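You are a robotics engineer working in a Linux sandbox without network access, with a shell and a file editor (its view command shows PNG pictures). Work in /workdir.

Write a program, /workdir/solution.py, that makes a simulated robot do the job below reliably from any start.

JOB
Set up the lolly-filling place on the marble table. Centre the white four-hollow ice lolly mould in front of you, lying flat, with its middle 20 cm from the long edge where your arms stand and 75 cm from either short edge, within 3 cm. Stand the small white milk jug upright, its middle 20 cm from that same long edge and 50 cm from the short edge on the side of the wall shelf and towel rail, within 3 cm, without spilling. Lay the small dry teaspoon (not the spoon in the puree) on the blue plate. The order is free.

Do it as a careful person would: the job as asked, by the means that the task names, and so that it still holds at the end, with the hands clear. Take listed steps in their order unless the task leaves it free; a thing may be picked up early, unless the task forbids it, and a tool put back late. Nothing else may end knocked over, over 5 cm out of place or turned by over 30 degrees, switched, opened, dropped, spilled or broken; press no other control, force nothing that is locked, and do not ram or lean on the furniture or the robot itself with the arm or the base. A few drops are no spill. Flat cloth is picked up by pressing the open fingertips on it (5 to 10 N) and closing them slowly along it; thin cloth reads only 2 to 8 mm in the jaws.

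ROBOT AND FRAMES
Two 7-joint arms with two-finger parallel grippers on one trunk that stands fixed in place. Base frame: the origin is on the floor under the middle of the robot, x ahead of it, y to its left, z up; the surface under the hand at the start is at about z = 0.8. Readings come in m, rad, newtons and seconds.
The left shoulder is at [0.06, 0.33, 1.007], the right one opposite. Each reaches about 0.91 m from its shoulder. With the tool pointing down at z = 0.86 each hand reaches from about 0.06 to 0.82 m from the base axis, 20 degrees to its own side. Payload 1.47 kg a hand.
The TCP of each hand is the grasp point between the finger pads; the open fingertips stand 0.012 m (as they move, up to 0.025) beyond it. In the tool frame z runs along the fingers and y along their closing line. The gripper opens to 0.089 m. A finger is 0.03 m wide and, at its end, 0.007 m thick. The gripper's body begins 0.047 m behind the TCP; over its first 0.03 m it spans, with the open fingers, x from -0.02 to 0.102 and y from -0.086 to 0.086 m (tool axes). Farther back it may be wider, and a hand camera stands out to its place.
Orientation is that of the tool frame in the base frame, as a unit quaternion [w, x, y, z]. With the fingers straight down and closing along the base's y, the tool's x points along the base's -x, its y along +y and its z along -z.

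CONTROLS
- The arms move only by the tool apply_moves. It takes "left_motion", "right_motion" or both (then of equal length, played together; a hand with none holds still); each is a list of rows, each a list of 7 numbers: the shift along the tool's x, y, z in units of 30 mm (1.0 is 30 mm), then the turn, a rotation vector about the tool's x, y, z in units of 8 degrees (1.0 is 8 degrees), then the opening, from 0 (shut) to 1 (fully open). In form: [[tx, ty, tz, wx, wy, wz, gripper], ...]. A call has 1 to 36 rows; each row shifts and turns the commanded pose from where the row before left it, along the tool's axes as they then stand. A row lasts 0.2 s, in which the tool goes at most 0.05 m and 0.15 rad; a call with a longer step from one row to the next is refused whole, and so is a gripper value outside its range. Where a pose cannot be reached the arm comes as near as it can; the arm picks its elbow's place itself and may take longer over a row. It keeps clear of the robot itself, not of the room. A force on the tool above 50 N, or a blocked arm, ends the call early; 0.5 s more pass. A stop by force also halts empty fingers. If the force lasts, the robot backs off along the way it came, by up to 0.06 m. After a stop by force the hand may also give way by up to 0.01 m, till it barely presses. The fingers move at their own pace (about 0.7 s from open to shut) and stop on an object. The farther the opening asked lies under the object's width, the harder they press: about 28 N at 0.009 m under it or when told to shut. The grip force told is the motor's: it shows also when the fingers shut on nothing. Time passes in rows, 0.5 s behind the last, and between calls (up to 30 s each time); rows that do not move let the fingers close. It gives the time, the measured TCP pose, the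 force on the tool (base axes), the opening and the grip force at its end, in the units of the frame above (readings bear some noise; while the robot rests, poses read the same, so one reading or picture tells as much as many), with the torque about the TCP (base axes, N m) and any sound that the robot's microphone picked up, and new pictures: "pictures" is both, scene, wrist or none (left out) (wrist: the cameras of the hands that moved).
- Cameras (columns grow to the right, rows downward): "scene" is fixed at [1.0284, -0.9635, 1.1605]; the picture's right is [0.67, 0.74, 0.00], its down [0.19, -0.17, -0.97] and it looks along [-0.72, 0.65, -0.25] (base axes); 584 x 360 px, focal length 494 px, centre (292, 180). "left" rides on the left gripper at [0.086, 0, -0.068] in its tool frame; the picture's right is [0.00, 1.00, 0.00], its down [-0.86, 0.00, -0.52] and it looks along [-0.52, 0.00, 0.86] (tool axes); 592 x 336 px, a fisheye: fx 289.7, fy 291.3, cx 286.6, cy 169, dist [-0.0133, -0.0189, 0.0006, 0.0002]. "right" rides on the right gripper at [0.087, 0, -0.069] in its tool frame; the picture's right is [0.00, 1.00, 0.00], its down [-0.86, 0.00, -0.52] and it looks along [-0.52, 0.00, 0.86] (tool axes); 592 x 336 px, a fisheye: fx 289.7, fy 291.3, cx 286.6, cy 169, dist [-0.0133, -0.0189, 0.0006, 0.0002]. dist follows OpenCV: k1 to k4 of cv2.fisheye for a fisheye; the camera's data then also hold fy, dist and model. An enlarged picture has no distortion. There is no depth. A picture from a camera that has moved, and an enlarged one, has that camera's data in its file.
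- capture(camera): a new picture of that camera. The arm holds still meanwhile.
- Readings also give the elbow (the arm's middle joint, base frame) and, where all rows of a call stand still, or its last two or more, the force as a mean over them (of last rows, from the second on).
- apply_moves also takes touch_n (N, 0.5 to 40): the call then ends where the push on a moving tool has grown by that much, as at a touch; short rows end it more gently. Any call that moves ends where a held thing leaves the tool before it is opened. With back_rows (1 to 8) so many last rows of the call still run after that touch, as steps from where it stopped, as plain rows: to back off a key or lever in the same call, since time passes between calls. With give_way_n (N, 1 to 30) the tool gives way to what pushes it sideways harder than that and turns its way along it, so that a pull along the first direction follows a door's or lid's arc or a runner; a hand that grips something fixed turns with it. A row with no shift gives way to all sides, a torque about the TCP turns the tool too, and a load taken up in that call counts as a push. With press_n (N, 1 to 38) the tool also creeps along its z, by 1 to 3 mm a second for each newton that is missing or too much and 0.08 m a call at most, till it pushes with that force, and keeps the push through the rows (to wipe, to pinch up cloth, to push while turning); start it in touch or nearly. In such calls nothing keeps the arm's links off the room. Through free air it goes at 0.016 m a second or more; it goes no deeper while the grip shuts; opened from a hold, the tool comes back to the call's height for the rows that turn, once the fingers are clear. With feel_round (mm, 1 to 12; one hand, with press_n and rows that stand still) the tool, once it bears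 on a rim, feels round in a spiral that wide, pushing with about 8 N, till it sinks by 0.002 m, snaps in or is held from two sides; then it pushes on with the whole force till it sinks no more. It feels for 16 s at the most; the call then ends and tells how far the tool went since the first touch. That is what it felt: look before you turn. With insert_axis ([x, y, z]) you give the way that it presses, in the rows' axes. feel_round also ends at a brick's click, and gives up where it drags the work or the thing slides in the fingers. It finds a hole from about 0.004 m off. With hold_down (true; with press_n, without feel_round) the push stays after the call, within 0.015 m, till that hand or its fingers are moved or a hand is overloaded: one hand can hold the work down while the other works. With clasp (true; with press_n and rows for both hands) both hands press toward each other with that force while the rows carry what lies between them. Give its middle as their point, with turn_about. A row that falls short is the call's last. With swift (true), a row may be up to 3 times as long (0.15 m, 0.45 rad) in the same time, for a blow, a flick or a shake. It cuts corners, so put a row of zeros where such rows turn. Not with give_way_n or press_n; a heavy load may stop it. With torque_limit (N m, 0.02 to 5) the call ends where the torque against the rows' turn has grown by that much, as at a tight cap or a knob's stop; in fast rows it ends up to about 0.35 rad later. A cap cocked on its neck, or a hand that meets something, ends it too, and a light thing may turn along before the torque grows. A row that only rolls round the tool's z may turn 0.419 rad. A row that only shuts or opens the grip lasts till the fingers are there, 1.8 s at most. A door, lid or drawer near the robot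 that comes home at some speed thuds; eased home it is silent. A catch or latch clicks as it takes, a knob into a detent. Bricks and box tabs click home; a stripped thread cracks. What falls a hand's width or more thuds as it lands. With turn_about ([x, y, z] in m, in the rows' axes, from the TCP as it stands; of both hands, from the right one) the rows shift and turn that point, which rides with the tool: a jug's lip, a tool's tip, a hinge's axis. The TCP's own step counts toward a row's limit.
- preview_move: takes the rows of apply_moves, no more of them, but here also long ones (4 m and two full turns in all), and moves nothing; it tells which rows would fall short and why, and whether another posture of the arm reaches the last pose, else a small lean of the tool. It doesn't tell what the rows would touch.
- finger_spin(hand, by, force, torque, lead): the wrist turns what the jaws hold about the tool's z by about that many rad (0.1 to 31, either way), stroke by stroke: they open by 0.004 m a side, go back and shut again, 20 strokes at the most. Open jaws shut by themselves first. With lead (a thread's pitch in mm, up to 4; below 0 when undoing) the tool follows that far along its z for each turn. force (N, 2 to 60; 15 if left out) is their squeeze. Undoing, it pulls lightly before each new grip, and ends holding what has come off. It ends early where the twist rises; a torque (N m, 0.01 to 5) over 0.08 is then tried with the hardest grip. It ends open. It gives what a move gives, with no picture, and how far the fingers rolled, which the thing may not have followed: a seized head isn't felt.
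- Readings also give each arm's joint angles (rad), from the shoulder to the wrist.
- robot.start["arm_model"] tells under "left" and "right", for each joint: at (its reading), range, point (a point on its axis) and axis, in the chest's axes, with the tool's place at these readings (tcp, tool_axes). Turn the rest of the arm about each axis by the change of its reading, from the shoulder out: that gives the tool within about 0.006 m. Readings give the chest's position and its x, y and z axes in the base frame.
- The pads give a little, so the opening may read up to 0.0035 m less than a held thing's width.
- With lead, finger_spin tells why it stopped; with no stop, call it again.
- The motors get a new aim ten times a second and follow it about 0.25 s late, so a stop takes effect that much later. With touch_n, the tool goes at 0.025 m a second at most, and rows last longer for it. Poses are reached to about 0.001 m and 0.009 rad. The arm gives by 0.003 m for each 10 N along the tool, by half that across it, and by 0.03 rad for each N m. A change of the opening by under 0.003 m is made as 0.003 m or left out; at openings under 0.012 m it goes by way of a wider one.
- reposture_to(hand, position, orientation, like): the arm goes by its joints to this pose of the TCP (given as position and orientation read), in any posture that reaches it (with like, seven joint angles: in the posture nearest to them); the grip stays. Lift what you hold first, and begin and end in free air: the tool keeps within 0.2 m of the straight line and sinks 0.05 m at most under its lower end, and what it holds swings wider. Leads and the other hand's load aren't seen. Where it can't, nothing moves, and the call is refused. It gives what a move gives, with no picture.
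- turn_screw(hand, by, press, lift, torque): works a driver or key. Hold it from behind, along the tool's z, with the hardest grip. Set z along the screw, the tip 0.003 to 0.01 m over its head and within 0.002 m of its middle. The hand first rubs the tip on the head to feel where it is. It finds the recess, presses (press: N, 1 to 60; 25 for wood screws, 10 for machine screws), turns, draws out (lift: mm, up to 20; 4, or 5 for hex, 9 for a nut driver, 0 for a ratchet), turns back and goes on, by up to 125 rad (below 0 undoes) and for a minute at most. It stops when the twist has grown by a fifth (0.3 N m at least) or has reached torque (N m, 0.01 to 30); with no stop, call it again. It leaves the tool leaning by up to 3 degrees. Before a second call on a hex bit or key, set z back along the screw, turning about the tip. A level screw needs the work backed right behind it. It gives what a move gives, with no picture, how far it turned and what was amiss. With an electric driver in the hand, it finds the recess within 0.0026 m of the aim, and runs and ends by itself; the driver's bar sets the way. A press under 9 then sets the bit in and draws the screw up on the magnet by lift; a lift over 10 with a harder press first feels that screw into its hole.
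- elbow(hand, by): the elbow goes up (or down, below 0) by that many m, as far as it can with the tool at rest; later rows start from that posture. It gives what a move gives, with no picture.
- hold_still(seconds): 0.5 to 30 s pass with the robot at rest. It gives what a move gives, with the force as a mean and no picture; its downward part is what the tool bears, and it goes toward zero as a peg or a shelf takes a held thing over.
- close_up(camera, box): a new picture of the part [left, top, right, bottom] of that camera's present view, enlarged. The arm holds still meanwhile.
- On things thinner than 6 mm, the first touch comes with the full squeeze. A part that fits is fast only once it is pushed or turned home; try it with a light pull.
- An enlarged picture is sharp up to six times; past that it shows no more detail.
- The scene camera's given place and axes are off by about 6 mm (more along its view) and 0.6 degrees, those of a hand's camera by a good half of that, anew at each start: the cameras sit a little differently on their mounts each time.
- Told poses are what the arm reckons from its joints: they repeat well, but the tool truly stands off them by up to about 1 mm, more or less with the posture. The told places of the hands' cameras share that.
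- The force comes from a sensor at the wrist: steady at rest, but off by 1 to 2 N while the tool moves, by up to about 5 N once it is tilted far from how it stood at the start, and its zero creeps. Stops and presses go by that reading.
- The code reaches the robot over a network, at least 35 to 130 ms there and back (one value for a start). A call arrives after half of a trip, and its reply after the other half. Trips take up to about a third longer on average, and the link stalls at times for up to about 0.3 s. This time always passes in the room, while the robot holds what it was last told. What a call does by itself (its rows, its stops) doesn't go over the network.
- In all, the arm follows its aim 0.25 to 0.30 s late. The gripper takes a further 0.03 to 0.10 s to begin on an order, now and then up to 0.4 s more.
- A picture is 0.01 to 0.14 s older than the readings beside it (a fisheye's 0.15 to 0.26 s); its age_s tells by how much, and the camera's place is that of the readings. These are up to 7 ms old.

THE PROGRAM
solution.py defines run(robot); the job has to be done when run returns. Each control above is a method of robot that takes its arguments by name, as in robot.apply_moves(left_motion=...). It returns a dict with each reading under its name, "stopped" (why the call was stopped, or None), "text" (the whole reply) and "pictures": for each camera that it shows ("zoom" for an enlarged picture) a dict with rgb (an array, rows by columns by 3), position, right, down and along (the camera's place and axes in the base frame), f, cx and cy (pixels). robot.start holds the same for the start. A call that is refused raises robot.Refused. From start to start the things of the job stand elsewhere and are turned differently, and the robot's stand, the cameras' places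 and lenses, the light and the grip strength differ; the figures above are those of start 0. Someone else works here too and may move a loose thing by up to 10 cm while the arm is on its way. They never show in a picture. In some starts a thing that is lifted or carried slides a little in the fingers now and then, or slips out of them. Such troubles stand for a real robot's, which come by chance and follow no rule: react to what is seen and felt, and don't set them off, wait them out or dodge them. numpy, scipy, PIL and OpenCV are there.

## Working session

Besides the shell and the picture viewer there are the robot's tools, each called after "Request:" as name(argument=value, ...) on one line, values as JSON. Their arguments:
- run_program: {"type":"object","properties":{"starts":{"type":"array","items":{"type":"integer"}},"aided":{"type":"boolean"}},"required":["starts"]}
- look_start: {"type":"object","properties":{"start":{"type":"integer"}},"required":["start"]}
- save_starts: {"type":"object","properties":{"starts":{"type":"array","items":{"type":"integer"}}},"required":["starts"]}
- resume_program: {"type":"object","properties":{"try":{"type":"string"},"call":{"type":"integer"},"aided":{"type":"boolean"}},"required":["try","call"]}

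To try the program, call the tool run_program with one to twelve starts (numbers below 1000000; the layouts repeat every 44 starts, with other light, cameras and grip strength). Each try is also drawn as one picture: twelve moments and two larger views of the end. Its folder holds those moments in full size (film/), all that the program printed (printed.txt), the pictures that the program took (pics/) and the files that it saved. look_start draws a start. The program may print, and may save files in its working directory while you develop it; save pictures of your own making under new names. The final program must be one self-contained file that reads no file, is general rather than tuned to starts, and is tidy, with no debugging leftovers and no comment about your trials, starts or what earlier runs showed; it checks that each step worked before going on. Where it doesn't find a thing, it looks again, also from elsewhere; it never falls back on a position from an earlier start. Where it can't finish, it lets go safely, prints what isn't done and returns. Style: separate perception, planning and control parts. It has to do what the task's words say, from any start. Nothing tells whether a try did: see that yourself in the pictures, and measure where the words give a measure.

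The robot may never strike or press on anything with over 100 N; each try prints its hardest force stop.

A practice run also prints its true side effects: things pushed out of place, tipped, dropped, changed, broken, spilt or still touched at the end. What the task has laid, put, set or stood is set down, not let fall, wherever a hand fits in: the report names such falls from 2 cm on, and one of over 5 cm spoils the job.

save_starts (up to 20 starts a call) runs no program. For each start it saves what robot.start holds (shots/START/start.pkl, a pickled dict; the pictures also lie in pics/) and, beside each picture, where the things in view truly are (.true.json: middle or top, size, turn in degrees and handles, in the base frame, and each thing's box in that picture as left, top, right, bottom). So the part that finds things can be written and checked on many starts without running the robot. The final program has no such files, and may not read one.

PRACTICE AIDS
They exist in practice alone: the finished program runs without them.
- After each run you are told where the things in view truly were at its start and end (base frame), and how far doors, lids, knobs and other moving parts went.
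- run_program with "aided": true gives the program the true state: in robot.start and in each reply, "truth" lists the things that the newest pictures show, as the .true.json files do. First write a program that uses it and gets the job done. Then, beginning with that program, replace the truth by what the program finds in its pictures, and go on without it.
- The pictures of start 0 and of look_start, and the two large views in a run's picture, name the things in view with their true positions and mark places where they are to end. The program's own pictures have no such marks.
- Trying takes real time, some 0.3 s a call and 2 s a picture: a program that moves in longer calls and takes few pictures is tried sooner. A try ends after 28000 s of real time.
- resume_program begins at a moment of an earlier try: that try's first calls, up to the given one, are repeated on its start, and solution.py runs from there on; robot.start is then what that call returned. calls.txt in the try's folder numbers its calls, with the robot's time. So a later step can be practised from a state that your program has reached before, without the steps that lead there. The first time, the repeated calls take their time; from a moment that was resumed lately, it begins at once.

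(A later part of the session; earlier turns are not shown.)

```bash
cd /workdir && cat src/c_*.py src/d_*.py
```

```text
# ======================================================================================
# Perception
# ======================================================================================

def blur(image, sigma):
    if np.iscomplexobj(image):
        return blur(image.real, sigma) + 1j * blur(image.imag, sigma)
    return cv2.GaussianBlur(np.ascontiguousarray(image, np.float32), (0, 0), sigma)


class View:
    """One picture of a hand's fisheye camera, with the hand's own fingers masked out."""

    def __init__(self, picture, side, pose, opening, mount):
        self.side = side
        self.told_position = np.array(picture["position"])
        self.told_axes = np.array([picture[k] for k in ("right", "down", "along")])
        self.correct(mount)
        self.focal = np.array([picture["f"], picture["fy"]], np.float32)
        self.centre = np.array([picture["cx"], picture["cy"]], np.float32)
        self.distortion = [float(k) for k in picture["dist"]]
        log = np.log(picture["rgb"].astype(np.float32) + 12)
        red, green, blue = np.moveaxis(log, -1, 0)
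        self.channels = {"grey": log.mean(-1), "blue": blur(blue - (red + green) / 2, 0.8),
                         "warm": blur(red - blue, 0.8)}
        self.usable = self._usable_pixels(pose, opening)

    def correct(self, mount):
        """Allow for the camera's shift and turn on its mount, both in its own axes."""
        self.position = (self.told_position + mount[:3] @ self.told_axes).astype(np.float32)
        self.axes = (Rotation.from_rotvec(mount[3:]).as_matrix().T @ self.told_axes).astype(np.float32)

    def project(self, points):
        local = (np.asarray(points, np.float32) - self.position) @ self.axes.T
        radius = np.hypot(local[..., 0], local[..., 1]) + 1e-9
        angle = np.arctan2(radius, local[..., 2])
        k, square = self.distortion, angle * angle
        bent = angle * (1 + square * (k[0] + square * (k[1] + square * (k[2] + square * k[3]))))
        return local[..., :2] * (bent / radius)[..., None] * self.focal + self.centre

    def values(self, channel, xy, height):
        """The channel's values at those of the points that the picture shows."""
        pixels = self.project(np.c_[xy, np.full(len(xy), TABLE_Z + height)])[None]
        shown = cv2.remap(self.usable, pixels, None, cv2.INTER_NEAREST) > 0
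        return cv2.remap(self.channels[channel], pixels, None, cv2.INTER_LINEAR)[shown]

    def _usable_pixels(self, pose, opening):
        rows, columns = self.channels["grey"].shape
        mask = np.zeros((rows, columns), np.uint8)
        cv2.circle(mask, tuple(int(c) for c in self.centre), int(0.98 * self.focal[0]), 1, -1)
        mask[:2] = mask[-2:] = mask[:, :2] = mask[:, -2:] = 0
        half, tip = opening / 2, fingertip_reach(opening)
        for sign in (-1, 1):
            finger = [(x, sign * y, z) for x in (-0.018, 0.018) for y, z in (
                (half - 0.003, tip + 0.003), (half + 0.011, tip + 0.003),
                (half - 0.003, tip - 0.06), (half + 0.024, tip - 0.05))]
            links = [(x, sign * y, z) for x in (-0.02, 0.021) for y, z in (
                (half, tip - 0.045), (half + 0.030, tip - 0.045), (0.0, -0.06), (half + 0.035, -0.07))]
            for part in (finger, links):
                pixels = self.project(pose.p + np.array(part) @ pose.axes.T)
                cv2.fillConvexPoly(mask, cv2.convexHull(pixels.astype(np.int32)), 0)
        return mask.astype(np.float32)

    def rectify(self, channel, grid, height):
        """The picture laid onto a level plane, and how far each cell of it can be trusted."""
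        points = np.dstack([grid.xy, np.full(grid.shape, TABLE_Z + height, np.float32)])
        pixels = self.project(points)
        image = cv2.remap(self.channels[channel], pixels, None, cv2.INTER_LINEAR, borderMode=cv2.BORDER_REPLICATE)
        usable = cv2.erode(cv2.remap(self.usable, pixels, None, cv2.INTER_NEAREST), np.ones((5, 5), np.uint8))
        ray = points - self.position
        pixel_size = (ray * ray).sum(-1) / (np.abs(ray[..., 2]) * self.focal[0] + 1e-6)
        return image, usable / (1 + (pixel_size / max(0.003, grid.cell)) ** 4)


def gradient(image):
    smooth = blur(image, 0.7)
    return cv2.Sobel(smooth, cv2.CV_32F, 0, 1) + 1j * cv2.Sobel(smooth, cv2.CV_32F, 1, 0)


def edge_field(views, channels, grid, height):
    """Edges at one height, averaged over the views, as complex numbers with twice the normal's
    angle (light-to-dark and dark-to-light count alike); and which cells were seen."""
    total, trust = np.zeros(grid.shape, np.complex64), np.zeros(grid.shape, np.float32)
    for view, channel in itertools.product(views, channels):
        image, weight = view.rectify(channel, grid, height)
        if weight.max() < 0.1:
            continue
        slope = gradient(image)
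        if channel == "grey":
            slope = slope - blur(slope, 2.5)
        size = np.abs(slope)
        grain = 4 * np.median(size[weight > 0.05]) + 1e-3
        total += weight * slope ** 2 / (size ** 2 + grain ** 2)
        trust += weight
    return total / np.maximum(trust, 0.1), np.minimum(trust / 0.1, 1)


class Matcher:
    """Fits a shape's edges to what some views show of a part of the table."""

    def __init__(self, shape, views, grid, floor=0.0):
        self.shape, self.grid = shape, grid
        self.layers = []
        for height in sorted({edge[0] for edge in shape.edges}):
            level = [edge[1:] for edge in shape.edges if edge[0] == height]
            points, normals, weights = map(np.concatenate, zip(*level))
            edges, seen = edge_field(views, shape.channels, grid, height + floor)
            self.layers.append((points, weights * np.exp(-2j * normals), np.maximum(weights, 0), edges, seen))
        self.weight = sum(layer[2].sum() for layer in self.layers)

    def _fraction(self, found, seen):
        return found / np.maximum(seen, 0.7 * self.weight)

    def score(self, place):
        found = visible = 0.0
        for points, template, wanted, edges, seen in self.layers:
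            at = place.point(points)
            found += (self.grid.sample(edges, at) * template * np.exp(-2j * place.yaw)).real.sum()
            visible += self.grid.sample(seen, at) @ wanted
        return float(self._fraction(found, visible))

    def scan(self):
        """The best score and yaw for each cell, from correlations at all yaws."""
        size = [fft.next_fast_len(n) for n in self.grid.shape]
        spectra = [(fft.fft2(blur(edges, 0.8), size), fft.fft2(seen, size)) for *_, edges, seen in self.layers]
        best, best_yaw = np.full(size, -1.0), np.zeros(size)
        for yaw in [0.0] if self.shape.round else np.radians(np.arange(0, 360, 4)):
            found = visible = 0
            for (points, template, wanted, _, _), (edges, seen) in zip(self.layers, spectra):
                kernel, cover = np.zeros(size, np.complex64), np.zeros(size, np.float32)
                at = tuple(np.rint(-turned(points, yaw) / self.grid.cell).astype(int).T)
                np.add.at(kernel, at, template * np.exp(-2j * yaw))
                np.add.at(cover, at, wanted)
                found, visible = found + edges * fft.fft2(kernel), visible + seen * fft.fft2(cover)
            score = self._fraction(fft.ifft2(found).real, fft.ifft2(visible).real)
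            best_yaw[score > best] = yaw
            best = np.maximum(best, score)
        rows, columns = self.grid.shape
        return best[:rows, :columns], best_yaw[:rows, :columns]

    def refine(self, place):
        def as_place(v):
            return Place(place.xy + v[:2] * 0.002, wrap(place.yaw + v[2] * 0.03))
        fit = optimize.minimize(lambda v: -self.score(as_place(v)), np.zeros(3), method="Nelder-Mead",
                                options={"initial_simplex": np.vstack([np.zeros(3), np.eye(3)]),
                                         "xatol": 0.05, "fatol": 1e-3})
        return -fit.fun, as_place(fit.x)

    def candidates(self, allowed, count=4):
        """The best few (score, place) among the allowed cells, best first."""
        score, yaws = self.scan()
        score = np.where(allowed, score, -1.0)
        found = []
        for _ in range(count):
            cell = np.unravel_index(score.argmax(), score.shape)
            xy = self.grid.xy[cell].astype(float)
            found.append(max((self.refine(Place(xy, yaws[cell] + flip)) for flip in (0, np.pi)), key=lambda c: c[0]))
            score[np.linalg.norm(self.grid.xy - xy, axis=-1) < 0.02] = -1.0
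        return sorted(found, key=lambda c: -c[0])


def veining(view, grid, sigma):
    """The marble's pattern in a view, and a weight that leaves out things and their shadows."""
    image, weight = view.rectify("grey", grid, 0.0)
    size = np.abs(gradient(image))
    strong = size > 5 * np.median(size[weight > 0.05])
    weight = weight * (cv2.dilate(strong.astype(np.uint8), np.ones((7, 7), np.uint8)) == 0)
    bare = (weight > 0.02).astype(np.float32)
    fine, coarse = (blur(image * bare, s) / (blur(bare, s) + 1e-3) for s in (sigma, 3 * sigma))
    return fine - coarse, weight * cv2.erode(bare, np.ones((5, 5), np.uint8))


def pattern_shift(view, xy, slope):
    """How the pattern's value at these cells changes with each of the six mount errors."""
    ray = np.c_[xy, np.full(len(xy), TABLE_Z)] - view.position
    pull = np.c_[slope.real, slope.imag, -(slope.real * ray[:, 0] + slope.imag * ray[:, 1]) / ray[:, 2]]
    return np.c_[pull @ view.axes.T, np.cross(ray, pull) @ view.axes.T]


def calibrate_mounts(views, grid, on_table):
    """Each hand camera's mount error: the one that makes the marble's pattern agree in all views."""
    sides = list(SIDES)
    mounts = np.zeros(12)
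    prior = np.tile([0.004] * 3 + [0.007] * 3, 2) ** -2.0
    for sigma in (2.5, 2.5, 2.5, 1.5, 1.5, 1.0, 1.0, 1.0):
        patterns = [veining(view, grid, sigma) for view in views]
        normal, pull, spread, count = np.zeros((12, 12)), np.zeros(12), 0.0, 0.0
        for i, j in itertools.combinations(range(len(views)), 2):
            weight = patterns[i][1] * patterns[j][1] * on_table
            both = weight > 0.1
            if both.sum() < 500:
                continue
            slope = gradient((patterns[i][0] + patterns[j][0]) / 2)[both] / (8 * grid.cell)
            misfit = (patterns[i][0] - patterns[j][0])[both]
            weight = weight[both] / (1 + (misfit / (2 * np.median(np.abs(misfit)))) ** 2)
            change = np.zeros((len(misfit), 12))
            for k, sign in ((i, 1), (j, -1)):
                first = 6 * sides.index(views[k].side)
                change[:, first:first + 6] += sign * pattern_shift(views[k], grid.xy[both], slope)
            normal += change.T @ (change * weight[:, None])
            pull += change.T @ (misfit * weight)
            spread += weight @ misfit ** 2
            count += weight.sum()
        noise = 200 * spread / count
        mounts += np.linalg.solve(normal / noise + np.diag(prior), pull / noise - prior * mounts)
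        for view in views:
            view.correct(mounts.reshape(2, 6)[sides.index(view.side)])
    return dict(zip(sides, mounts.reshape(2, 6)))


def find_table(views):
    """The middle of the near long edge and the table's yaw, and how clearly its edges showed."""
    grid = Grid((-0.1, -1.2), (1.1, 1.2), 0.004)
    total, trust = np.zeros(grid.shape, np.complex64), np.zeros(grid.shape, np.float32)
    for view in views:
        (grey, weight), (warm, _) = (view.rectify(channel, grid, 0.0) for channel in ("grey", "warm"))
        slope = gradient(grey - 2 * warm)
        total += weight * slope / np.sqrt(np.abs(slope) ** 2 + 1)
        trust += weight
    inward = total / np.maximum(trust, 0.1)
    along, across = np.linspace(-0.49, 0.49, 75) * TABLE_LENGTH, np.linspace(0.03, 0.6, 30)
    edges = [(np.c_[0 * along, along], np.array([1, 0]))] + [
        (np.c_[across, 0 * across + side * TABLE_LENGTH / 2], np.array([0, -side])) for side in (-1, 1)]

    def clarity(image, edge, xy, yaw):
        points, normal = (turned(part, yaw) for part in edge)
        return (grid.sample(image, xy[..., None, :] + points) * complex(normal[0], -normal[1])).real.mean(-1)

    soft = blur(inward, 2.5)
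    middles = Grid((0.05, -0.35), (0.5, 0.35), 0.01).xy.reshape(-1, 2)
    yaws = np.radians(np.arange(-15, 16))
    scores = np.array([sum(clarity(soft, edge, middles, yaw) for edge in edges) for yaw in yaws])
    k, cell = np.unravel_index(scores.argmax(), scores.shape)

    offsets, fits = np.arange(-0.025, 0.0255, 0.001), []
    for yaw in yaws[k] + np.radians(np.arange(-1.2, 1.25, 0.1)):
        profiles = np.array([clarity(inward, edge, middles[cell] + np.outer(offsets, turned(edge[1], yaw)), yaw)
                             for edge in edges])
        near, right, left = offsets[profiles.argmax(1)]
        fits.append((profiles.max(1), Place(middles[cell] + turned((near, (right - left) / 2), yaw), yaw)))
    peaks, table = max(fits, key=lambda fit: fit[0] @ (2, 1, 1))
    return table, float(peaks.min())


def measure_heights(views, grid, on_table):
    """How high things stand over each cell. Each view's edges are put at the lowest level at
    which the other views agree with them; edges that several views put at one spot count."""
    levels = np.arange(0.0, 0.16, 0.005)
    best = np.zeros((len(views), *grid.shape), np.float32)
    best_level = np.zeros((len(views), *grid.shape), int)

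    def along_rays(view, height):
        foot = view.position[:2]
        return foot + (grid.xy - foot) * (1 - height / (view.position[2] - TABLE_Z)).astype(np.float32)

    for k, height in enumerate(levels):
        slopes, weights = [], []
        for view in views:
            image, weight = view.rectify("grey", grid, height)
            slope = gradient(image)
            grain = 4 * np.median(np.abs(slope[weight > 0.05])) if weight.max() > 0.1 else 1.0
            slopes.append(weight * slope / np.sqrt(np.abs(slope) ** 2 + grain ** 2))
            weights.append(weight)
        total, trust = sum(slopes), sum(weights)
        for n, view in enumerate(views):
            others = (total - slopes[n]) / (trust - weights[n] + 0.3)
            agreement = blur((slopes[n] * np.conj(others)).real / np.maximum(weights[n], 0.3), 1.5)
            at = grid.index(along_rays(view, height))[..., ::-1].astype(np.float32)
            agreement = cv2.remap(agreement, at, None, cv2.INTER_LINEAR) * (1 - 1.5 * height)
            best_level[n][agreement > best[n]] = k
            best[n] = np.maximum(best[n], agreement)

    votes = np.zeros((len(levels), *grid.shape), np.float32)
    for n, view in enumerate(views):
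        sure = (best[n] > 0.2) & on_table
        spots = along_rays(view, levels[best_level[n]][..., None])[sure]
        cells = np.clip(np.rint(grid.index(spots)).astype(int), 0, np.array(grid.shape) - 1)
        own = np.zeros(votes.shape, bool)
        own[best_level[n][sure], cells[:, 0], cells[:, 1]] = True
        votes += ndimage.binary_dilation(own)
    solid = ndimage.uniform_filter(votes, (1, 3, 3)) > 1.6
    return ndimage.median_filter(np.where(solid, levels[:, None, None] - levels[1], 0.0).max(0).clip(0), 3)
```

```bash
cd /workdir && cat src/e_*.py
```

```text
SURE_MATCH = 0.50     # the score from which one close picture settles where a thing is
LIKELY_MATCH = 0.30   # the same for several pictures from different sides


class Scene:
    """What is known of the table: its frame, where the job's things are, how high the rest stands."""

    def __init__(self, table):
        self.table = table
        self.places, self.scores = {}, {}
        self.grid = self._table_grid(0.004, 0.06)
        self.clutter = np.zeros(self.grid.shape)

    def _table_grid(self, cell, border):
        corners = self.table.point(box_points(0, WORK_DEPTH, -TABLE_LENGTH / 2, TABLE_LENGTH / 2, 2.0))
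        return Grid(corners.min(0) - border, corners.max(0) + border, cell)

    def on_table(self, xy, margin=0.0):
        x, y = np.moveaxis(self.table.local(xy), -1, 0)
        return (x > margin) & (x < WORK_DEPTH) & (np.abs(y) < TABLE_LENGTH / 2 - margin)

    def calibrate(self, views):
        grid = self._table_grid(0.003, 0.0)
        return calibrate_mounts(views, grid, self.on_table(grid.xy, 0.01))

    def take_stock(self, views):
        """Find the job's things anywhere on the table, and map everything else."""
        self.clutter = measure_heights(views, self.grid, self.on_table(self.grid.xy, 0.02))
        self.places = {}
        grid = self._table_grid(0.0025, 0.1)
        for shape in (PLATE, MOULD, JUG, SPOON):
            if self._pick_match(shape, views, grid, self.on_table(grid.xy, 0.03), LIKELY_MATCH):
                self._unclutter(shape)

    def _unclutter(self, shape):
        """Take a thing off the clutter map, with the low traces and specks that its shadow leaves."""
        self.clutter[self.cover(shape, 0.025) & (self.clutter < shape.height + 0.02)] = 0.0
        patches, _ = ndimage.label(self.clutter > 0)
        speck = (np.bincount(patches.ravel())[patches] < 80) & (self.clutter < 0.03)
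        low = ndimage.maximum_filter(self.clutter, 5) < 0.012
        self.clutter[self.cover(shape, 0.08) & (speck | low)] = 0.0

    def find_near(self, shape, views, least, radius=0.14):
        """Find a thing again around its last place; tells whether it was found."""
        return self._pick_match(shape, views, *self._window(shape, radius), least)

    def is_unmoved(self, shape, view):
        """Whether a picture from just above a thing still shows it at its place."""
        grid, allowed = self._window(shape, 0.13)
        matcher = Matcher(shape, [view], grid, self._floor(shape))
        score, place = matcher.refine(self.places[shape])
        rival, _ = matcher.candidates(allowed, 2)[0]
        convincing = score > max(rival - 0.1, 0.4 * self.scores[shape])
        return convincing and self.places[shape].agrees(place, 0.02, 0.006, 0.15)

    def _window(self, shape, radius):
        centre = self.places[shape].xy
        size = radius + shape.radius + 0.04
        grid = Grid(centre - size, centre + size, 0.002)
        return grid, (np.linalg.norm(grid.xy - centre, axis=-1) < radius) & self.on_table(grid.xy, 0.02)

    def _floor(self, shape):
        on_plate = (shape is SPOON and {SPOON, PLATE} <= set(self.places)
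                    and norm(self.places[SPOON].xy - self.places[PLATE].xy) < PLATE.radius)
        return 0.007 if on_plate else 0.0

    def _pick_match(self, shape, views, grid, allowed, least):
        """Note the candidate whose edges, colour and spot fit best, if they fit well enough."""
        candidates = [(score - self._colour_misfit(shape, views, place) - 0.2 * self._share_taken(shape, place), place)
                      for score, place in Matcher(shape, views, grid, self._floor(shape)).candidates(allowed, 6)]
        score, place = max(candidates, key=lambda candidate: candidate[0])
        if score >= least:
            self.places[shape], self.scores[shape] = place, score
        return score >= least

    def _share_taken(self, shape, place):
        """How much of a place the mould or the jug already takes up; their rims can mimic a handle."""
        taken = np.any([self.cover(other) for other in (MOULD, JUG) if other is not shape], axis=0)
        return self.grid.sample(taken.astype(float), place.point(shape.footprint), 0).mean()

    def _colour_misfit(self, shape, views, place):
        bare = self.on_table(self.grid.xy, 0.02) & ~self.cover(PLATE, 0.02) & (self.clutter == 0)
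        bare = self.grid.xy[bare][::20]
        misfits = [0.0]
        for view in views:
            marble = view.values("blue", bare, 0.0)
            own = view.values("blue", place.point(shape.footprint), 0.7 * shape.height)
            if len(marble) > 20:
                misfits += list(np.abs(own - np.median(marble) - shape.tint))
        return max(np.mean(misfits) - 0.2, 0.0) * 2

    def cover(self, shape, margin=0.0):
        """The cells under a thing, or within a margin of it."""
        if shape not in self.places:
            return np.zeros(self.grid.shape, bool)
        free = np.ones(self.grid.shape, np.uint8)
        cells = np.rint(self.grid.index(self.places[shape].point(shape.footprint))).astype(int)
        free[tuple(np.clip(cells, 0, np.array(self.grid.shape) - 1).T)] = 0
        return cv2.distanceTransform(free, cv2.DIST_L2, 5) * self.grid.cell < margin + 0.006

    def heights(self, *without):
        """How high things stand over each cell, leaving out the given ones."""
        others = [self.cover(shape) * shape.height for shape in self.places if shape not in without]
        return np.max([self.clutter, *others], axis=0)
```

```bash
cd /workdir && cat src/f_*.py
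```

```text
# ======================================================================================
# Planning
# ======================================================================================

HOVER = 0.14          # height over a grasp from which the hand looks, comes and goes
FULL_STRETCH = 0.632  # the farthest that the wrist goes from the shoulder
WRIST_TURN = 2.55     # how far the hand may turn from pointing its camera away from the shoulder
CAMERA_DIP = 25       # the most that the hand may lean its camera toward the table, in degrees
MAP_NOISE = 0.012     # heights up to this may be no more than a shadow
OVERFLY = 0.035       # things up to this height may be carried over; higher ones are gone round


@dataclass(frozen=True)
class Spot:
    """A point on a thing to grip it by, and the most that the hand may lean there, in degrees."""
    xy: tuple
    cost: float = 0.0
    pitch: int = 0   # along the thing
    roll: int = 0    # across it


@dataclass(frozen=True)
class Handling:
    """How a thing is taken and carried. The hand's heading lies along the thing's x axis."""
    spots: tuple
    opening: float    # of the jaws on the way down
    squeeze: float    # the opening asked for the grip
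    width: tuple      # what the jaws may read when they hold it
    depth: float      # height of the fingertips in the grip; 0 is found by touch
    looks: tuple      # heights over the grasp at which the aim is checked
    lift: float       # clearance under it on the way
    speed: float
    guard: float = None   # the push that stops a carry


HANDLING = {
    SPOON: Handling(spots=(Spot((0.008, 0), 0.0, 25, 30), Spot((-0.012, 0), 0.3), Spot((-0.03, 0), 0.6)),
                    opening=0.022, squeeze=0.0, width=(0.0012, 0.013), depth=0.0,
                    looks=(0.06, 0.02), lift=0.010, speed=0.10),
    MOULD: Handling(spots=(Spot((0, 0), 0.0, 45, 12), Spot((0, -0.06), 1.0, 45, 9), Spot((0, 0.06), 1.0, 45, 9)),
                    opening=0.040, squeeze=0.0, width=(0.010, 0.030), depth=0.012,
                    looks=(0.07, 0.028), lift=0.014, speed=0.08),
    JUG: Handling(spots=(Spot((0, 0), 0.0, 15),),
                  opening=0.089, squeeze=0.05, width=(0.055, 0.075), depth=0.075,
                  looks=(0.075, 0.045), lift=0.014, speed=0.025, guard=4.0),
}


@dataclass(frozen=True)
class Grasp:
    side: str
    choice: tuple   # tells this way of gripping from the others
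    pose: Pose      # as if the thing lay on the bare table
    floor: float    # the height of what it may lie on
    cost: float


@dataclass(frozen=True)
class Transfer:
    grasp: Grasp
    route: list     # (place, lift) from where the thing lies to where it is set down
    final: bool     # whether that is its goal, rather than a spot for the other hand to take over
    cost: float


def shoulder(side):
    return np.array([0.06, 0.33 * SIDES[side], 1.007])


def azimuth(side, position):
    offset = position[..., :2] - shoulder(side)[:2]
    return np.arctan2(offset[..., 1], offset[..., 0])


def stretch(side, position, fingers):
    """The wrist's distance from the shoulder, for TCP positions and the fingers' direction."""
    back = shoulder(side) - (position - 0.247 * fingers)
    along = back @ fingers
    return np.hypot(np.linalg.norm(back - along[..., None] * fingers, axis=-1) - 0.076, along)


def within_reach(side, pose, spare=0.0):
    """Whether the arm reaches a pose, and the hover above it; pose.p may be many positions."""
    fingers = pose.axes[:, 2]
    far = np.maximum(stretch(side, pose.p, fingers), stretch(side, pose.raised(HOVER).p, fingers))
    return (far < FULL_STRETCH - spare) & (np.abs(wrap(pose.heading - azimuth(side, pose.p))) < WRIST_TURN)


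def hand_points(pose, opening):
    """Points on the hand's underside, as x, y and height; the first twelve are the fingertips."""
    half, tip = opening / 2, fingertip_reach(opening)
    tips = [(x, sign * y, tip) for x in (-0.015, 0, 0.015) for sign in (-1, 1) for y in (half, half + 0.007)]
    links = [(x, sign * (half + 0.032), tip - 0.03) for x in (-0.02, 0, 0.02) for sign in (-1, 1)]
    body = [(x, y, -0.029) for x, y in box_points(-0.02, 0.102, -0.04, 0.04, 0.02)]
    housing = [(x, y, -0.045) for x, y in box_points(-0.035, 0.035, -0.08, 0.08, 0.025)]
    wrist = [(x, y, z) for x, y in ellipse((0, 0), 0.05, 0.055)[:-1:12] for z in (-0.10, -0.15)]
    return pose.p - [0, 0, TABLE_Z] + np.array(tips + links + body + housing + wrist) @ pose.axes.T


def intrusion(scene, heights, points):
    """How far the deepest of some points lies under the top of what stands there."""
    return float((scene.grid.sample(heights, points[:, :2], 0) - points[:, 2]).max())


def grasp_pose(handling, xy, heading, pitch, roll):
    pose = Pose(np.zeros(3), heading, turned(np.radians([pitch, roll]), heading))
    drop = np.abs(pose.axes[2, :2]) @ [0.015, handling.opening / 2 + 0.007]
    tips = np.r_[xy, TABLE_Z + max(handling.depth + drop / 2, drop)]
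    return replace(pose, p=tips - fingertip_reach(handling.opening) * pose.axes[:, 2])


def leans(spot):
    """The (cost, pitch, roll) of the ways that the hand may lean at a spot, cheapest first."""
    return sorted((0.02 * abs(pitch) + 0.07 * abs(roll) + 0.003 * roll ** 2, pitch, roll)
                  for pitch in range(-min(spot.pitch, CAMERA_DIP), spot.pitch + 1, 5)
                  for roll in range(-spot.roll, spot.roll + 1, 3))


def grasp_options(scene, shape, failures):
    """For each arm and each way round, the best grasp that it reaches with the hand clear."""
    handling, place = HANDLING[shape], scene.places[shape]
    heights = scene.heights(shape)
    bases = (PLATE, MOULD) if shape is SPOON else ()
    floors = sum(scene.cover(base) * base.height for base in bases) + np.zeros(scene.grid.shape)
    for side, flip in itertools.product(SIDES, (0.0, np.pi)):
        options = []
        for spot in handling.spots:
            choice, xy = (side, flip, spot), place.point(spot.xy)
            for cost, pitch, roll in leans(spot):
                pose = grasp_pose(handling, xy, place.yaw + flip, pitch, roll)
                if not within_reach(side, pose):
                    continue
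                floor = float(scene.grid.sample(floors, hand_points(pose, handling.opening)[:12, :2], 0).max())
                if intrusion(scene, heights, hand_points(pose.raised(floor), handling.opening)) < MAP_NOISE:
                    step = floor - float(scene.grid.sample(floors, xy[None], 0)[0])
                    twist = abs(wrap(pose.heading - azimuth(side, pose.p)))
                    cost += spot.cost + 0.05 * twist + 20 * floor + 60 * step + failures[choice]
                    options.append(Grasp(side, choice, pose, floor, cost))
                    break
        if options:
            yield min(options, key=lambda grasp: grasp.cost)


def goal_point(scene, shape):
    """Where a thing's middle is to be. The wall shelf and towel rail are on the robot's right."""
    if shape is SPOON:
        return scene.places[PLATE].xy
    return scene.table.point((0.20, 0.0 if shape is MOULD else 0.50 - TABLE_LENGTH / 2))


def is_done(scene, shape):
    if shape not in scene.places or (shape is SPOON and PLATE not in scene.places):
        return False
    middle = scene.places[shape].point((shape.middle / 2, 0.0))
    return norm(middle - goal_point(scene, shape)) < (0.028 if shape is SPOON else 0.013)


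def goal_places(scene, shape):
    """The (place, cost) options at a thing's goal. The goal comes half way between the middle of its
    body and that of its whole outline; the mould is best laid square to the table's edge."""
    first = scene.table.yaw if shape is MOULD else scene.places[shape].yaw
    for step in range(24):
        yaw = first + step * np.pi / 12
        askew = shape is MOULD and step % 12 != 0
        yield Place(goal_point(scene, shape) - shape.middle / 2 * unit(yaw), yaw), 1.0 * askew


class RouteMap:
    """The cheapest ways to carry a gripped thing over a lattice of shifts and turns. They keep low
    and over bare table where they can, so that a thing that slips comes to no harm."""
    STEP, TURN = 0.02, np.pi / 12

    def __init__(self, scene, shape, grasp):
        self.scene, self.shape, self.grasp = scene, shape, grasp
        self.source, self.handling = scene.places[shape], HANDLING[shape]
        hand = hand_points(grasp.pose, self.handling.opening)
        outline = shape.footprint[::3 if len(shape.footprint) > 200 else 1]
        self.load = np.vstack([np.c_[outline, np.zeros(len(outline))],
                               np.c_[self.source.local(hand[:, :2]), hand[:, 2]]])

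        self.heights = np.where(scene.on_table(scene.grid.xy), scene.heights(shape), OVERFLY + 0.01)
        widened = ndimage.maximum_filter(self.heights, 7)
        self.tall = np.where(widened > OVERFLY, widened, 0.0)
        self.low = np.where(ndimage.maximum_filter(self.heights, 15) > OVERFLY, 0.0, widened)

        cells = np.floor((self.source.xy - scene.grid.low) / self.STEP)
        self.lattice = Grid(self.source.xy - cells * self.STEP, scene.grid.xy[-1, -1], self.STEP)
        self.turns = self.TURN * np.arange(-12, 13)
        self._spread()

    def _obstruction(self, xy, yaw):
        """The height to be cleared at these places, and how many points run into something tall."""
        at = xy[..., None, :] + turned(self.load[:, :2], yaw)
        low, tall = (self.scene.grid.sample(image, at, 0) - self.load[:, 2] for image in (self.low, self.tall))
        return low.max(-1).clip(0), (tall > self.handling.lift).sum(-1)

    def _toll(self, turn, overlap_allowed):
        """The cost of a metre's way at each lattice point, with the thing turned so far."""
        pose = self.grasp.pose.carried(self.source, Place(np.zeros(2), self.source.yaw + turn))
        pose = replace(pose, p=pose.p + np.dstack([self.lattice.xy, np.zeros(self.lattice.shape)]))
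        distance = np.linalg.norm(pose.p[..., :2] - shoulder(self.grasp.side)[:2], axis=-1)
        usable = within_reach(self.grasp.side, pose, -0.004) & self.scene.on_table(self.lattice.xy)
        height, overlap = np.zeros((2, *self.lattice.shape))
        height[usable], overlap[usable] = self._obstruction(self.lattice.xy[usable], self.source.yaw + turn)
        toll = (height / 0.008) ** 2 + 5 * (overlap > 0) + overlap + 100 * (0.24 - distance).clip(0)
        return np.where(usable & (overlap <= overlap_allowed), 1 + toll / 2 + blur(toll, 1.5) / 2, np.inf)

    def _spread(self):
        _, overlap = self._obstruction(self.source.xy, self.source.yaw)
        toll = np.array([self._toll(turn, overlap + 4) for turn in self.turns])
        self.nodes = np.arange(toll.size).reshape(toll.shape)
        starts, ends, costs = [], [], []
        for step in list(itertools.product((-1, 0, 1), repeat=3))[14:]:
            here, there = (tuple(slice(max(0, sign * s), n + min(0, sign * s)) for s, n in zip(step, toll.shape))
                           for sign in (-1, 1))
            length = norm(np.multiply(step, [self.TURN * self.shape.radius, self.STEP, self.STEP]))
            cost = length * (toll[here] + toll[there]) / 2
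            open_way = np.isfinite(cost)
            starts.append(self.nodes[here][open_way])
            ends.append(self.nodes[there][open_way])
            costs.append(cost[open_way])
        starts, ends, costs = map(np.concatenate, (starts, ends, costs))
        graph = sparse.csr_matrix((costs, (starts, ends)), (toll.size, toll.size))
        self.costs, self.before = dijkstra(graph, False, self._node(self.source), return_predecessors=True)

    def _node(self, place):
        turn = np.abs(self.turns - wrap(place.yaw - self.source.yaw)).argmin()
        cell = np.clip(np.rint(self.lattice.index(place.xy)).astype(int), 0, np.array(self.lattice.shape) - 1)
        return self.nodes[(turn, *cell)]

    def _has_room(self, place, heights, floor):
        points = np.c_[place.point(self.load[:, :2]), self.load[:, 2] + floor]
        return intrusion(self.scene, heights, points) < MAP_NOISE + 0.004

    def to_goal(self):
        """The best transfer straight to the thing's goal, or None."""
        heights = self.scene.heights(self.shape, *([PLATE] if self.shape is SPOON else []))
        options = [(self.costs[self._node(place)] + extra, place)
                   for place, extra in goal_places(self.scene, self.shape)
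                   if self._has_room(place, heights, 0.005 if self.shape is SPOON else 0.0)]
        cost, place = min(options, key=lambda option: option[0], default=(np.inf, None))
        return Transfer(self.grasp, self._route(place), True, self.grasp.cost + cost) if np.isfinite(cost) else None

    def to_handover(self):
        """The best transfer to an open spot from which an upright hand can go on to the goal, or None."""
        goal, xy = goal_point(self.scene, self.shape), self.lattice.xy
        down = np.array([0.0, 0.0, -1.0])
        spots = np.dstack([xy, np.full(self.lattice.shape, self.grasp.pose.p[2] + HOVER)])
        handy = np.zeros(self.lattice.shape, bool)
        for side in SIDES:
            if stretch(side, np.r_[goal, spots[0, 0, 2]], down) < FULL_STRETCH:
                handy |= stretch(side, spots, down) < FULL_STRETCH - 0.04
        room = ndimage.distance_transform_edt(self.heights < MAP_NOISE) * self.scene.grid.cell
        room = self.scene.grid.sample(room, xy) - self.shape.radius
        usable = handy & (room > 0.015) & (np.linalg.norm(xy - self.source.xy, axis=-1) > 0.06)
        onward = 2.5 + np.linalg.norm(xy - goal, axis=-1) + 10 * (0.06 - room).clip(0)
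        costs = self.costs.reshape(self.nodes.shape) + np.where(usable, onward, np.inf)
        turn, *cell = np.unravel_index(costs.argmin(), costs.shape)
        if not np.isfinite(costs.min()):
            return None
        place = Place(xy[tuple(cell)].astype(float), self.source.yaw + self.turns[turn])
        return Transfer(self.grasp, self._route(place), False, self.grasp.cost + costs.min())

    def _route(self, target):
        steps, node = [], self._node(target)
        while node >= 0:
            turn, *cell = np.unravel_index(node, self.nodes.shape)
            steps.append([*self.lattice.xy[tuple(cell)], self.source.yaw + self.turns[turn]])
            node = self.before[node]
        steps[0] = [*target.xy, steps[0][2] + wrap(target.yaw - steps[0][2])]
        steps = np.array([[*self.source.xy, self.source.yaw]] + steps[-2:0:-1] + steps[:1])
        for _ in range(3):
            steps[1:-1] = (steps[:-2] + 2 * steps[1:-1] + steps[2:]) / 4
        height, overlap = np.array([self._obstruction(step[:2], step[2]) for step in steps], float).T
        lifts = ndimage.maximum_filter1d(height, 3) + self.handling.lift * np.where(overlap > 12, 0.4, 1.0)
        return [(Place(step[:2], step[2]), lift) for step, lift in zip(steps, lifts)]


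def plan_transfer(scene, shape, failures):
    """The best way to bring a thing to its goal or nearer to it, or None."""
    best = None
    for grasp in sorted(grasp_options(scene, shape, failures), key=lambda grasp: grasp.cost):
        if best and grasp.cost > best.grasp.cost + (1.0 if best.final else 2.0):
            break
        routes = RouteMap(scene, shape, grasp)
        for transfer in (routes.to_goal(), routes.to_handover()):
            if transfer and (best is None or transfer.cost < best.cost):
                best = transfer
    return best


def camera_pose(position, heading, lean):
    pose = Pose(np.zeros(3), np.radians(heading), np.radians(lean) * unit(np.radians(heading)))
    return replace(pose, p=np.array(position) - pose.axes @ [0.086, 0.0, -0.068])


def survey_poses(side, shift=(0.0, 0.0, 0.0)):
    """Poses from which an arm sees its half of the table; the first two show the near part."""
    s = SIDES[side]
    stations = [((0.34, 0.20, 1.22), -90, 25), ((0.42, 0.12, 1.30), 0, 20), ((0.62, 0.10, 1.30), 0, 31),
                ((0.72, 0.42, 1.27), 0, 34), ((0.58, 0.30, 1.17), 90, 12), ((0.42, 0.55, 1.30), 0, 20)]
    return [camera_pose(np.add(position, shift) * [1, s, 1], heading * s, lean) for position, heading, lean in stations]


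def viewing_poses(side, xy):
    """Poses that show one spot of the table from three sides."""
    outward = azimuth(side, xy)
    for turn in (-1.3, 0.0, 1.3):
        for lean in np.radians(np.arange(0, 45, 5)):
            pose = Pose(np.zeros(3), outward + turn, lean * unit(outward))
            pose = replace(pose, p=np.r_[xy, TABLE_Z] - 0.23 * pose.axes[:, 2])
            if stretch(side, pose.p, pose.axes[:, 2]) < FULL_STRETCH:
                yield pose
                break


def parking_pose(side):
    return Pose(np.array([0.33, 0.58 * SIDES[side], 1.10]), 0.7 * SIDES[side])
```

```bash
cd /workdir && cat src/g_*.py src/h_*.py
```

```text
# ======================================================================================
# Control
# ======================================================================================

FULL_OPENING = 0.089
ROW_TIME, ROW_SHIFT, ROW_TURN, MOST_ROWS = 0.2, 0.03, np.radians(8), 36


class Setback(Exception):
    """A step did not work; the hand withdraws and the thing is looked at anew."""


def row_between(a, b):
    """The shift and turn from one pose to the next, in the axes and units of apply_moves."""
    turn = Rotation.from_matrix(a.axes.T @ b.axes).as_rotvec()
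    return np.r_[a.axes.T @ (b.p - a.p) / ROW_SHIFT, turn / ROW_TURN]


class Arm:
    """One arm's moves, grip and camera. It keeps the newest readings."""

    def __init__(self, robot, side):
        self.robot, self.side = robot, side
        self.reply = robot.start
        self.asked_opening = FULL_OPENING
        self.mount = np.zeros(6)

    def reading(self, name):
        return self.reply[f"{self.side}_{name}"]

    @property
    def pose(self):
        return Pose.from_reading(self.reading("position"), self.reading("orientation"))

    def is_at(self, goal):
        return norm(self.pose.p - goal.p) < 0.005 and norm(self.pose.axes - goal.axes) < 0.06

    def _play(self, rows, touch=None):
        rows = [[*map(float, row), float(self.asked_opening / FULL_OPENING)] for row in rows]
        options = {"touch_n": touch} if touch else {}
        self.reply = self.robot.apply_moves(**{f"{self.side}_motion": rows}, **options)
        return self.reply["stopped"]

    def follow(self, poses, speed, touch=None):
        """Go through the poses, easing in and out; gives the reason if the move was stopped."""
        here = self.pose
        middle = azimuth(self.side, here.p) + SIDES[self.side] * self.reading("joint angles")[6]
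        knots = [[*here.p, middle + wrap(here.heading - middle), *here.lean]]
        for pose in poses:
            outward = azimuth(self.side, pose.p)
            knots.append([*pose.p, outward + wrap(pose.heading - outward), *pose.lean])
        knots = np.array(knots)
        steps = np.diff(knots, axis=0)
        turns = np.abs(steps[:, 3]) + np.linalg.norm(steps[:, 4:], axis=1)
        times = np.maximum(np.linalg.norm(steps[:, :3], axis=1) / speed, turns / min(0.65, 7 * speed))
        clock = np.r_[0, np.cumsum(times + 1e-6)] / ROW_TIME
        calls = int(np.ceil(clock[-1] / (MOST_ROWS - 4)))
        share = clock[-1] / calls
        count = int(np.ceil(share)) + (0 if speed < 0.015 else 3)
        pace = np.minimum(np.minimum(np.arange(count) + 1, count - np.arange(count)), 1 if speed < 0.015 else 4)
        for call in range(calls):
            moments = share * (call + np.r_[0, np.cumsum(pace)] / pace.sum())
            states = np.array([np.interp(moments, clock, column) for column in knots.T]).T
            way = [Pose(state[:3], state[3], state[4:]) for state in states]
            if self._play(map(row_between, way, way[1:]), touch):
                break
        return self.reply["stopped"]

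    def move(self, goal, speed, touch=None):
        return self.follow([goal], speed, touch)

    def travel(self, goal, opening=None):
        """Go through free air, over everything on the table; tells whether the goal was reached."""
        self.asked_opening = opening or self.asked_opening
        for _ in range(2):
            if norm(self.pose.p - goal.p) < 0.001 and self.is_at(goal):
                break
            if self.move(goal, 0.2):
                self.move(self.pose.raised(0.03), 0.05)
                return False
            if self.is_at(goal):
                break
        return self.is_at(goal)

    def grip(self, opening):
        """Drive the jaws to an opening; gives the opening that they reached."""
        self.asked_opening = opening
        self._play(np.zeros((5, 6)))
        return self.reading("opening")

    def touch_down(self, depth, force):
        """Sink gently, by the depth at most; tells whether something was touched."""
        return bool(self.move(self.pose.raised(-depth), 0.008, force))

    def look(self):
        picture = self.robot.capture(camera=self.side)["pictures"][self.side]
        return View(picture, self.side, self.pose, self.reading("opening"), self.mount)


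class Hand:
    """One arm taking, carrying and setting down one thing. Each step raises Setback if it fails."""

    def __init__(self, arm, shape, grasp):
        self.arm, self.handling, self.grasp = arm, HANDLING[shape], grasp

    @property
    def holds(self):
        least, most = self.handling.width
        return least < self.arm.reading("opening") < most and self.arm.asked_opening == self.handling.squeeze

    def sink_to(self, height):
        goal = self.grasp.pose.raised(self.grasp.floor + height)
        clear = height >= self.handling.looks[0]
        if self.arm.move(goal, 0.08 if clear else 0.025, None if clear else 4.0) or not self.arm.is_at(goal):
            raise Setback("the hand did not get down to it")

    def take(self):
        if self.handling.depth == 0:
            self._feel_for_floor()
        else:
            self.arm.move(self.grasp.pose, 0.02, 4.0)
            if self.arm.pose.p[2] > self.grasp.pose.p[2] + 0.005:
                raise Setback("the fingers met something on the way down")
        self.arm.grip(self.handling.squeeze)
        if not self.holds:
            raise Setback(f"the jaws closed to {1000 * self.arm.reading('opening'):.0f} mm, which is not its width")

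    def _feel_for_floor(self):
        """Bring the fingertips just over what the thing lies on. A hand that leans sideways has one
        finger higher, so it closes most of the way and sinks again."""
        self._touch_and_ease_off(self.arm.pose.p[2] - self.grasp.pose.p[2] + 0.005)
        if abs(self.grasp.pose.axes[2, 1]) > 0.08:
            self.arm.grip(0.013)
            self._touch_and_ease_off(0.008)

    def _touch_and_ease_off(self, depth):
        if not self.arm.touch_down(depth, 3.0):
            raise Setback("the fingertips did not find the table")
        self.arm.move(self.arm.pose.raised(0.001), 0.01)

    def carry(self, poses):
        """Lift the thing and take it along the poses."""
        lifted = self.arm.pose
        lifted = lifted.raised(max(poses[0].p[2] - lifted.p[2], 0.004))
        self._go([lifted], 0.03, None)
        self._go(poses[1:], self.handling.speed, self.handling.guard)

    def _go(self, poses, speed, guard):
        stopped = self.arm.follow(poses, speed, guard)
        if not self.holds or "left the tool" in (stopped or ""):
            raise Setback("it slipped out of the fingers")
        if stopped or not self.arm.is_at(poses[-1]):
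            raise Setback("the carry was stopped short")

    def shift(self, by):
        self._go([replace(self.arm.pose, p=self.arm.pose.p + [*by, 0.0])], 0.06, None)

    def let_go(self):
        """Set down whatever is still held, open the jaws and rise clear."""
        if self.holds:
            self.arm.touch_down(max(self.arm.pose.p[2] - self.grasp.pose.p[2], 0.0) + 0.006, 3.5)
        if self.arm.asked_opening != self.handling.opening:
            self.arm.grip(self.handling.opening)
        rise = self.grasp.pose.p[2] + HOVER - self.arm.pose.p[2]
        if rise > 0.005:
            self.arm.move(self.arm.pose.raised(rise), 0.08)

# ======================================================================================
# The job
# ======================================================================================

ORDER = (SPOON, MOULD, JUG)
GOALS = {SPOON: "the teaspoon is not on the blue plate", MOULD: "the mould is not at its place",
         JUG: "the jug is not at its place"}
SURVEY_SHIFTS = ((0.0, 0.0, 0.0), (0.03, 0.08, -0.05))
ROUNDS, GOES_PER_ROUND = 3, 10


class Job:
    def __init__(self, robot):
        self.arms = {side: Arm(robot, side) for side in SIDES}
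        self.scene = None
        self.survey_shifts = itertools.cycle(SURVEY_SHIFTS)
        self.failures = {shape: Counter() for shape in ORDER}

    # ---- looking ----

    def park(self, *sides):
        for side in sides:
            self.arms[side].travel(parking_pose(side), FULL_OPENING)

    def arm_alone(self, side):
        """An arm, once the other one is out of its way."""
        self.park(*(other for other in SIDES if other != side))
        return self.arms[side]

    def gather(self, poses_for):
        views = []
        for side in SIDES:
            arm = self.arm_alone(side)
            for pose in poses_for(side):
                arm.travel(pose, FULL_OPENING)
                views.append(arm.look())
        return views

    def find_frame(self, views):
        """Find the table and calibrate the hand cameras on it."""
        table, clarity = find_table(views)
        if clarity > 0.25:
            for side, mount in Scene(table).calibrate(views).items():
                self.arms[side].mount = mount
            self.scene = Scene(find_table(views)[0])

    def survey(self):
        """Look over the whole table, and again from other spots if anything is missing."""
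        for shift in itertools.islice(self.survey_shifts, len(SURVEY_SHIFTS)):
            views = self.gather(lambda side: survey_poses(side, shift))
            if self.scene is None:
                self.find_frame(views)
            if self.scene is not None:
                self.scene.take_stock(views)
                if len(self.scene.places) == len(ORDER) + 1:
                    return

    def look_for(self, shape, arm):
        """Find a thing from above; failing that from several sides, then all over the table."""
        if self.scene.find_near(shape, [arm.look()], SURE_MATCH):
            return
        print(f"{shape.name}: not made out from above, looking from other sides")
        views = []
        for pose in viewing_poses(arm.side, self.scene.places[shape].xy):
            arm.travel(pose, FULL_OPENING)
            views.append(arm.look())
        if len(views) < 2 or not self.scene.find_near(shape, views, LIKELY_MATCH, 0.18):
            self.survey()

    def check_all(self):
        """Look once more at where everything now stands."""
        views = self.gather(lambda side: survey_poses(side)[:2])
        if not all(shape in self.scene.places and self.scene.find_near(shape, views, LIKELY_MATCH)
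                   for shape in (PLATE, *ORDER)):
            self.survey()

    # ---- moving things ----

    def can_plan(self, shape):
        return shape in self.scene.places and (shape is not SPOON or PLATE in self.scene.places)

    def aim(self, shape):
        """Hover over a thing until a look bears out its place; gives the transfer, or None."""
        for _ in range(6):
            transfer = plan_transfer(self.scene, shape, self.failures[shape]) if self.can_plan(shape) else None
            if transfer is None or is_done(self.scene, shape):
                return None
            grasp, believed = transfer.grasp, self.scene.places[shape]
            arm, hover = self.arm_alone(grasp.side), grasp.pose.raised(HOVER)
            if not arm.travel(hover, HANDLING[shape].opening):
                self.failures[shape][grasp.choice] += 3.0
                continue
            self.look_for(shape, arm)
            if self.can_plan(shape) and believed.agrees(self.scene.places[shape], 0.012, 0.012, 0.12):
                grasp = replace(grasp, pose=grasp.pose.carried(believed, self.scene.places[shape]))
                if not arm.is_at(hover):
                    self.arm_alone(grasp.side).travel(grasp.pose.raised(HOVER), HANDLING[shape].opening)
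                return replace(transfer, grasp=grasp)
        return None

    def bring(self, shape, transfer):
        """One go at a transfer. It ends with the hand empty and the thing seen anew."""
        grasp, source = transfer.grasp, self.scene.places[shape]
        arm = self.arms[grasp.side]
        hand, taken = Hand(arm, shape, grasp), False
        try:
            for height in hand.handling.looks:
                hand.sink_to(height)
                if not self.scene.is_unmoved(shape, arm.look()):
                    raise Setback("it does not show where it was")
            hand.take()
            taken = True
            hand.carry([grasp.pose.carried(source, place).raised(lift) for place, lift in transfer.route])
            if shape is SPOON and transfer.final:
                self.centre_over_plate(hand)
        except Setback as setback:
            print(f"{shape.name}: {setback}")
            self.failures[shape][grasp.choice] += 0.05 if taken else 0.25
        finally:
            hand.let_go()
        turn = arm.pose.heading - grasp.pose.heading
        under_hand = arm.pose.p[:2] + turned(source.xy - grasp.pose.p[:2], turn)
        self.scene.places[shape] = Place(under_hand, wrap(source.yaw + turn))
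        self.look_for(shape, arm)
        if shape is SPOON and is_done(self.scene, shape):
            self.look_for(PLATE, self.arm_alone(arm.side))

    def centre_over_plate(self, hand):
        believed = self.scene.places[PLATE]
        if not self.scene.find_near(PLATE, [hand.arm.look()], LIKELY_MATCH):
            raise Setback("the plate does not show under it")
        offset = self.scene.places[PLATE].xy - believed.xy
        if norm(offset) > 0.01:
            hand.shift(offset)

    def settle(self, shape):
        for _ in range(GOES_PER_ROUND):
            transfer = None if is_done(self.scene, shape) else self.aim(shape)
            if transfer is None:
                return
            self.bring(shape, transfer)

    def work(self):
        for _ in range(ROUNDS):
            self.survey()
            if self.scene is None:
                return
            for shape in ORDER:
                self.settle(shape)
            self.check_all()
            if not self.undone():
                return

    def undone(self):
        return [GOALS[shape] for shape in ORDER if self.scene is None or not is_done(self.scene, shape)]


def run(robot):
    job = Job(robot)
    try:
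        job.work()
    except robot.Refused as refusal:
        print(f"Stopped, since a move was refused: {refusal}")
    with suppress(robot.Refused):
        job.park(*SIDES)
    undone = job.undone()
    print("Not done: " + "; ".join(undone) + "." if undone else "The mould, the jug and the teaspoon are in place.")
```

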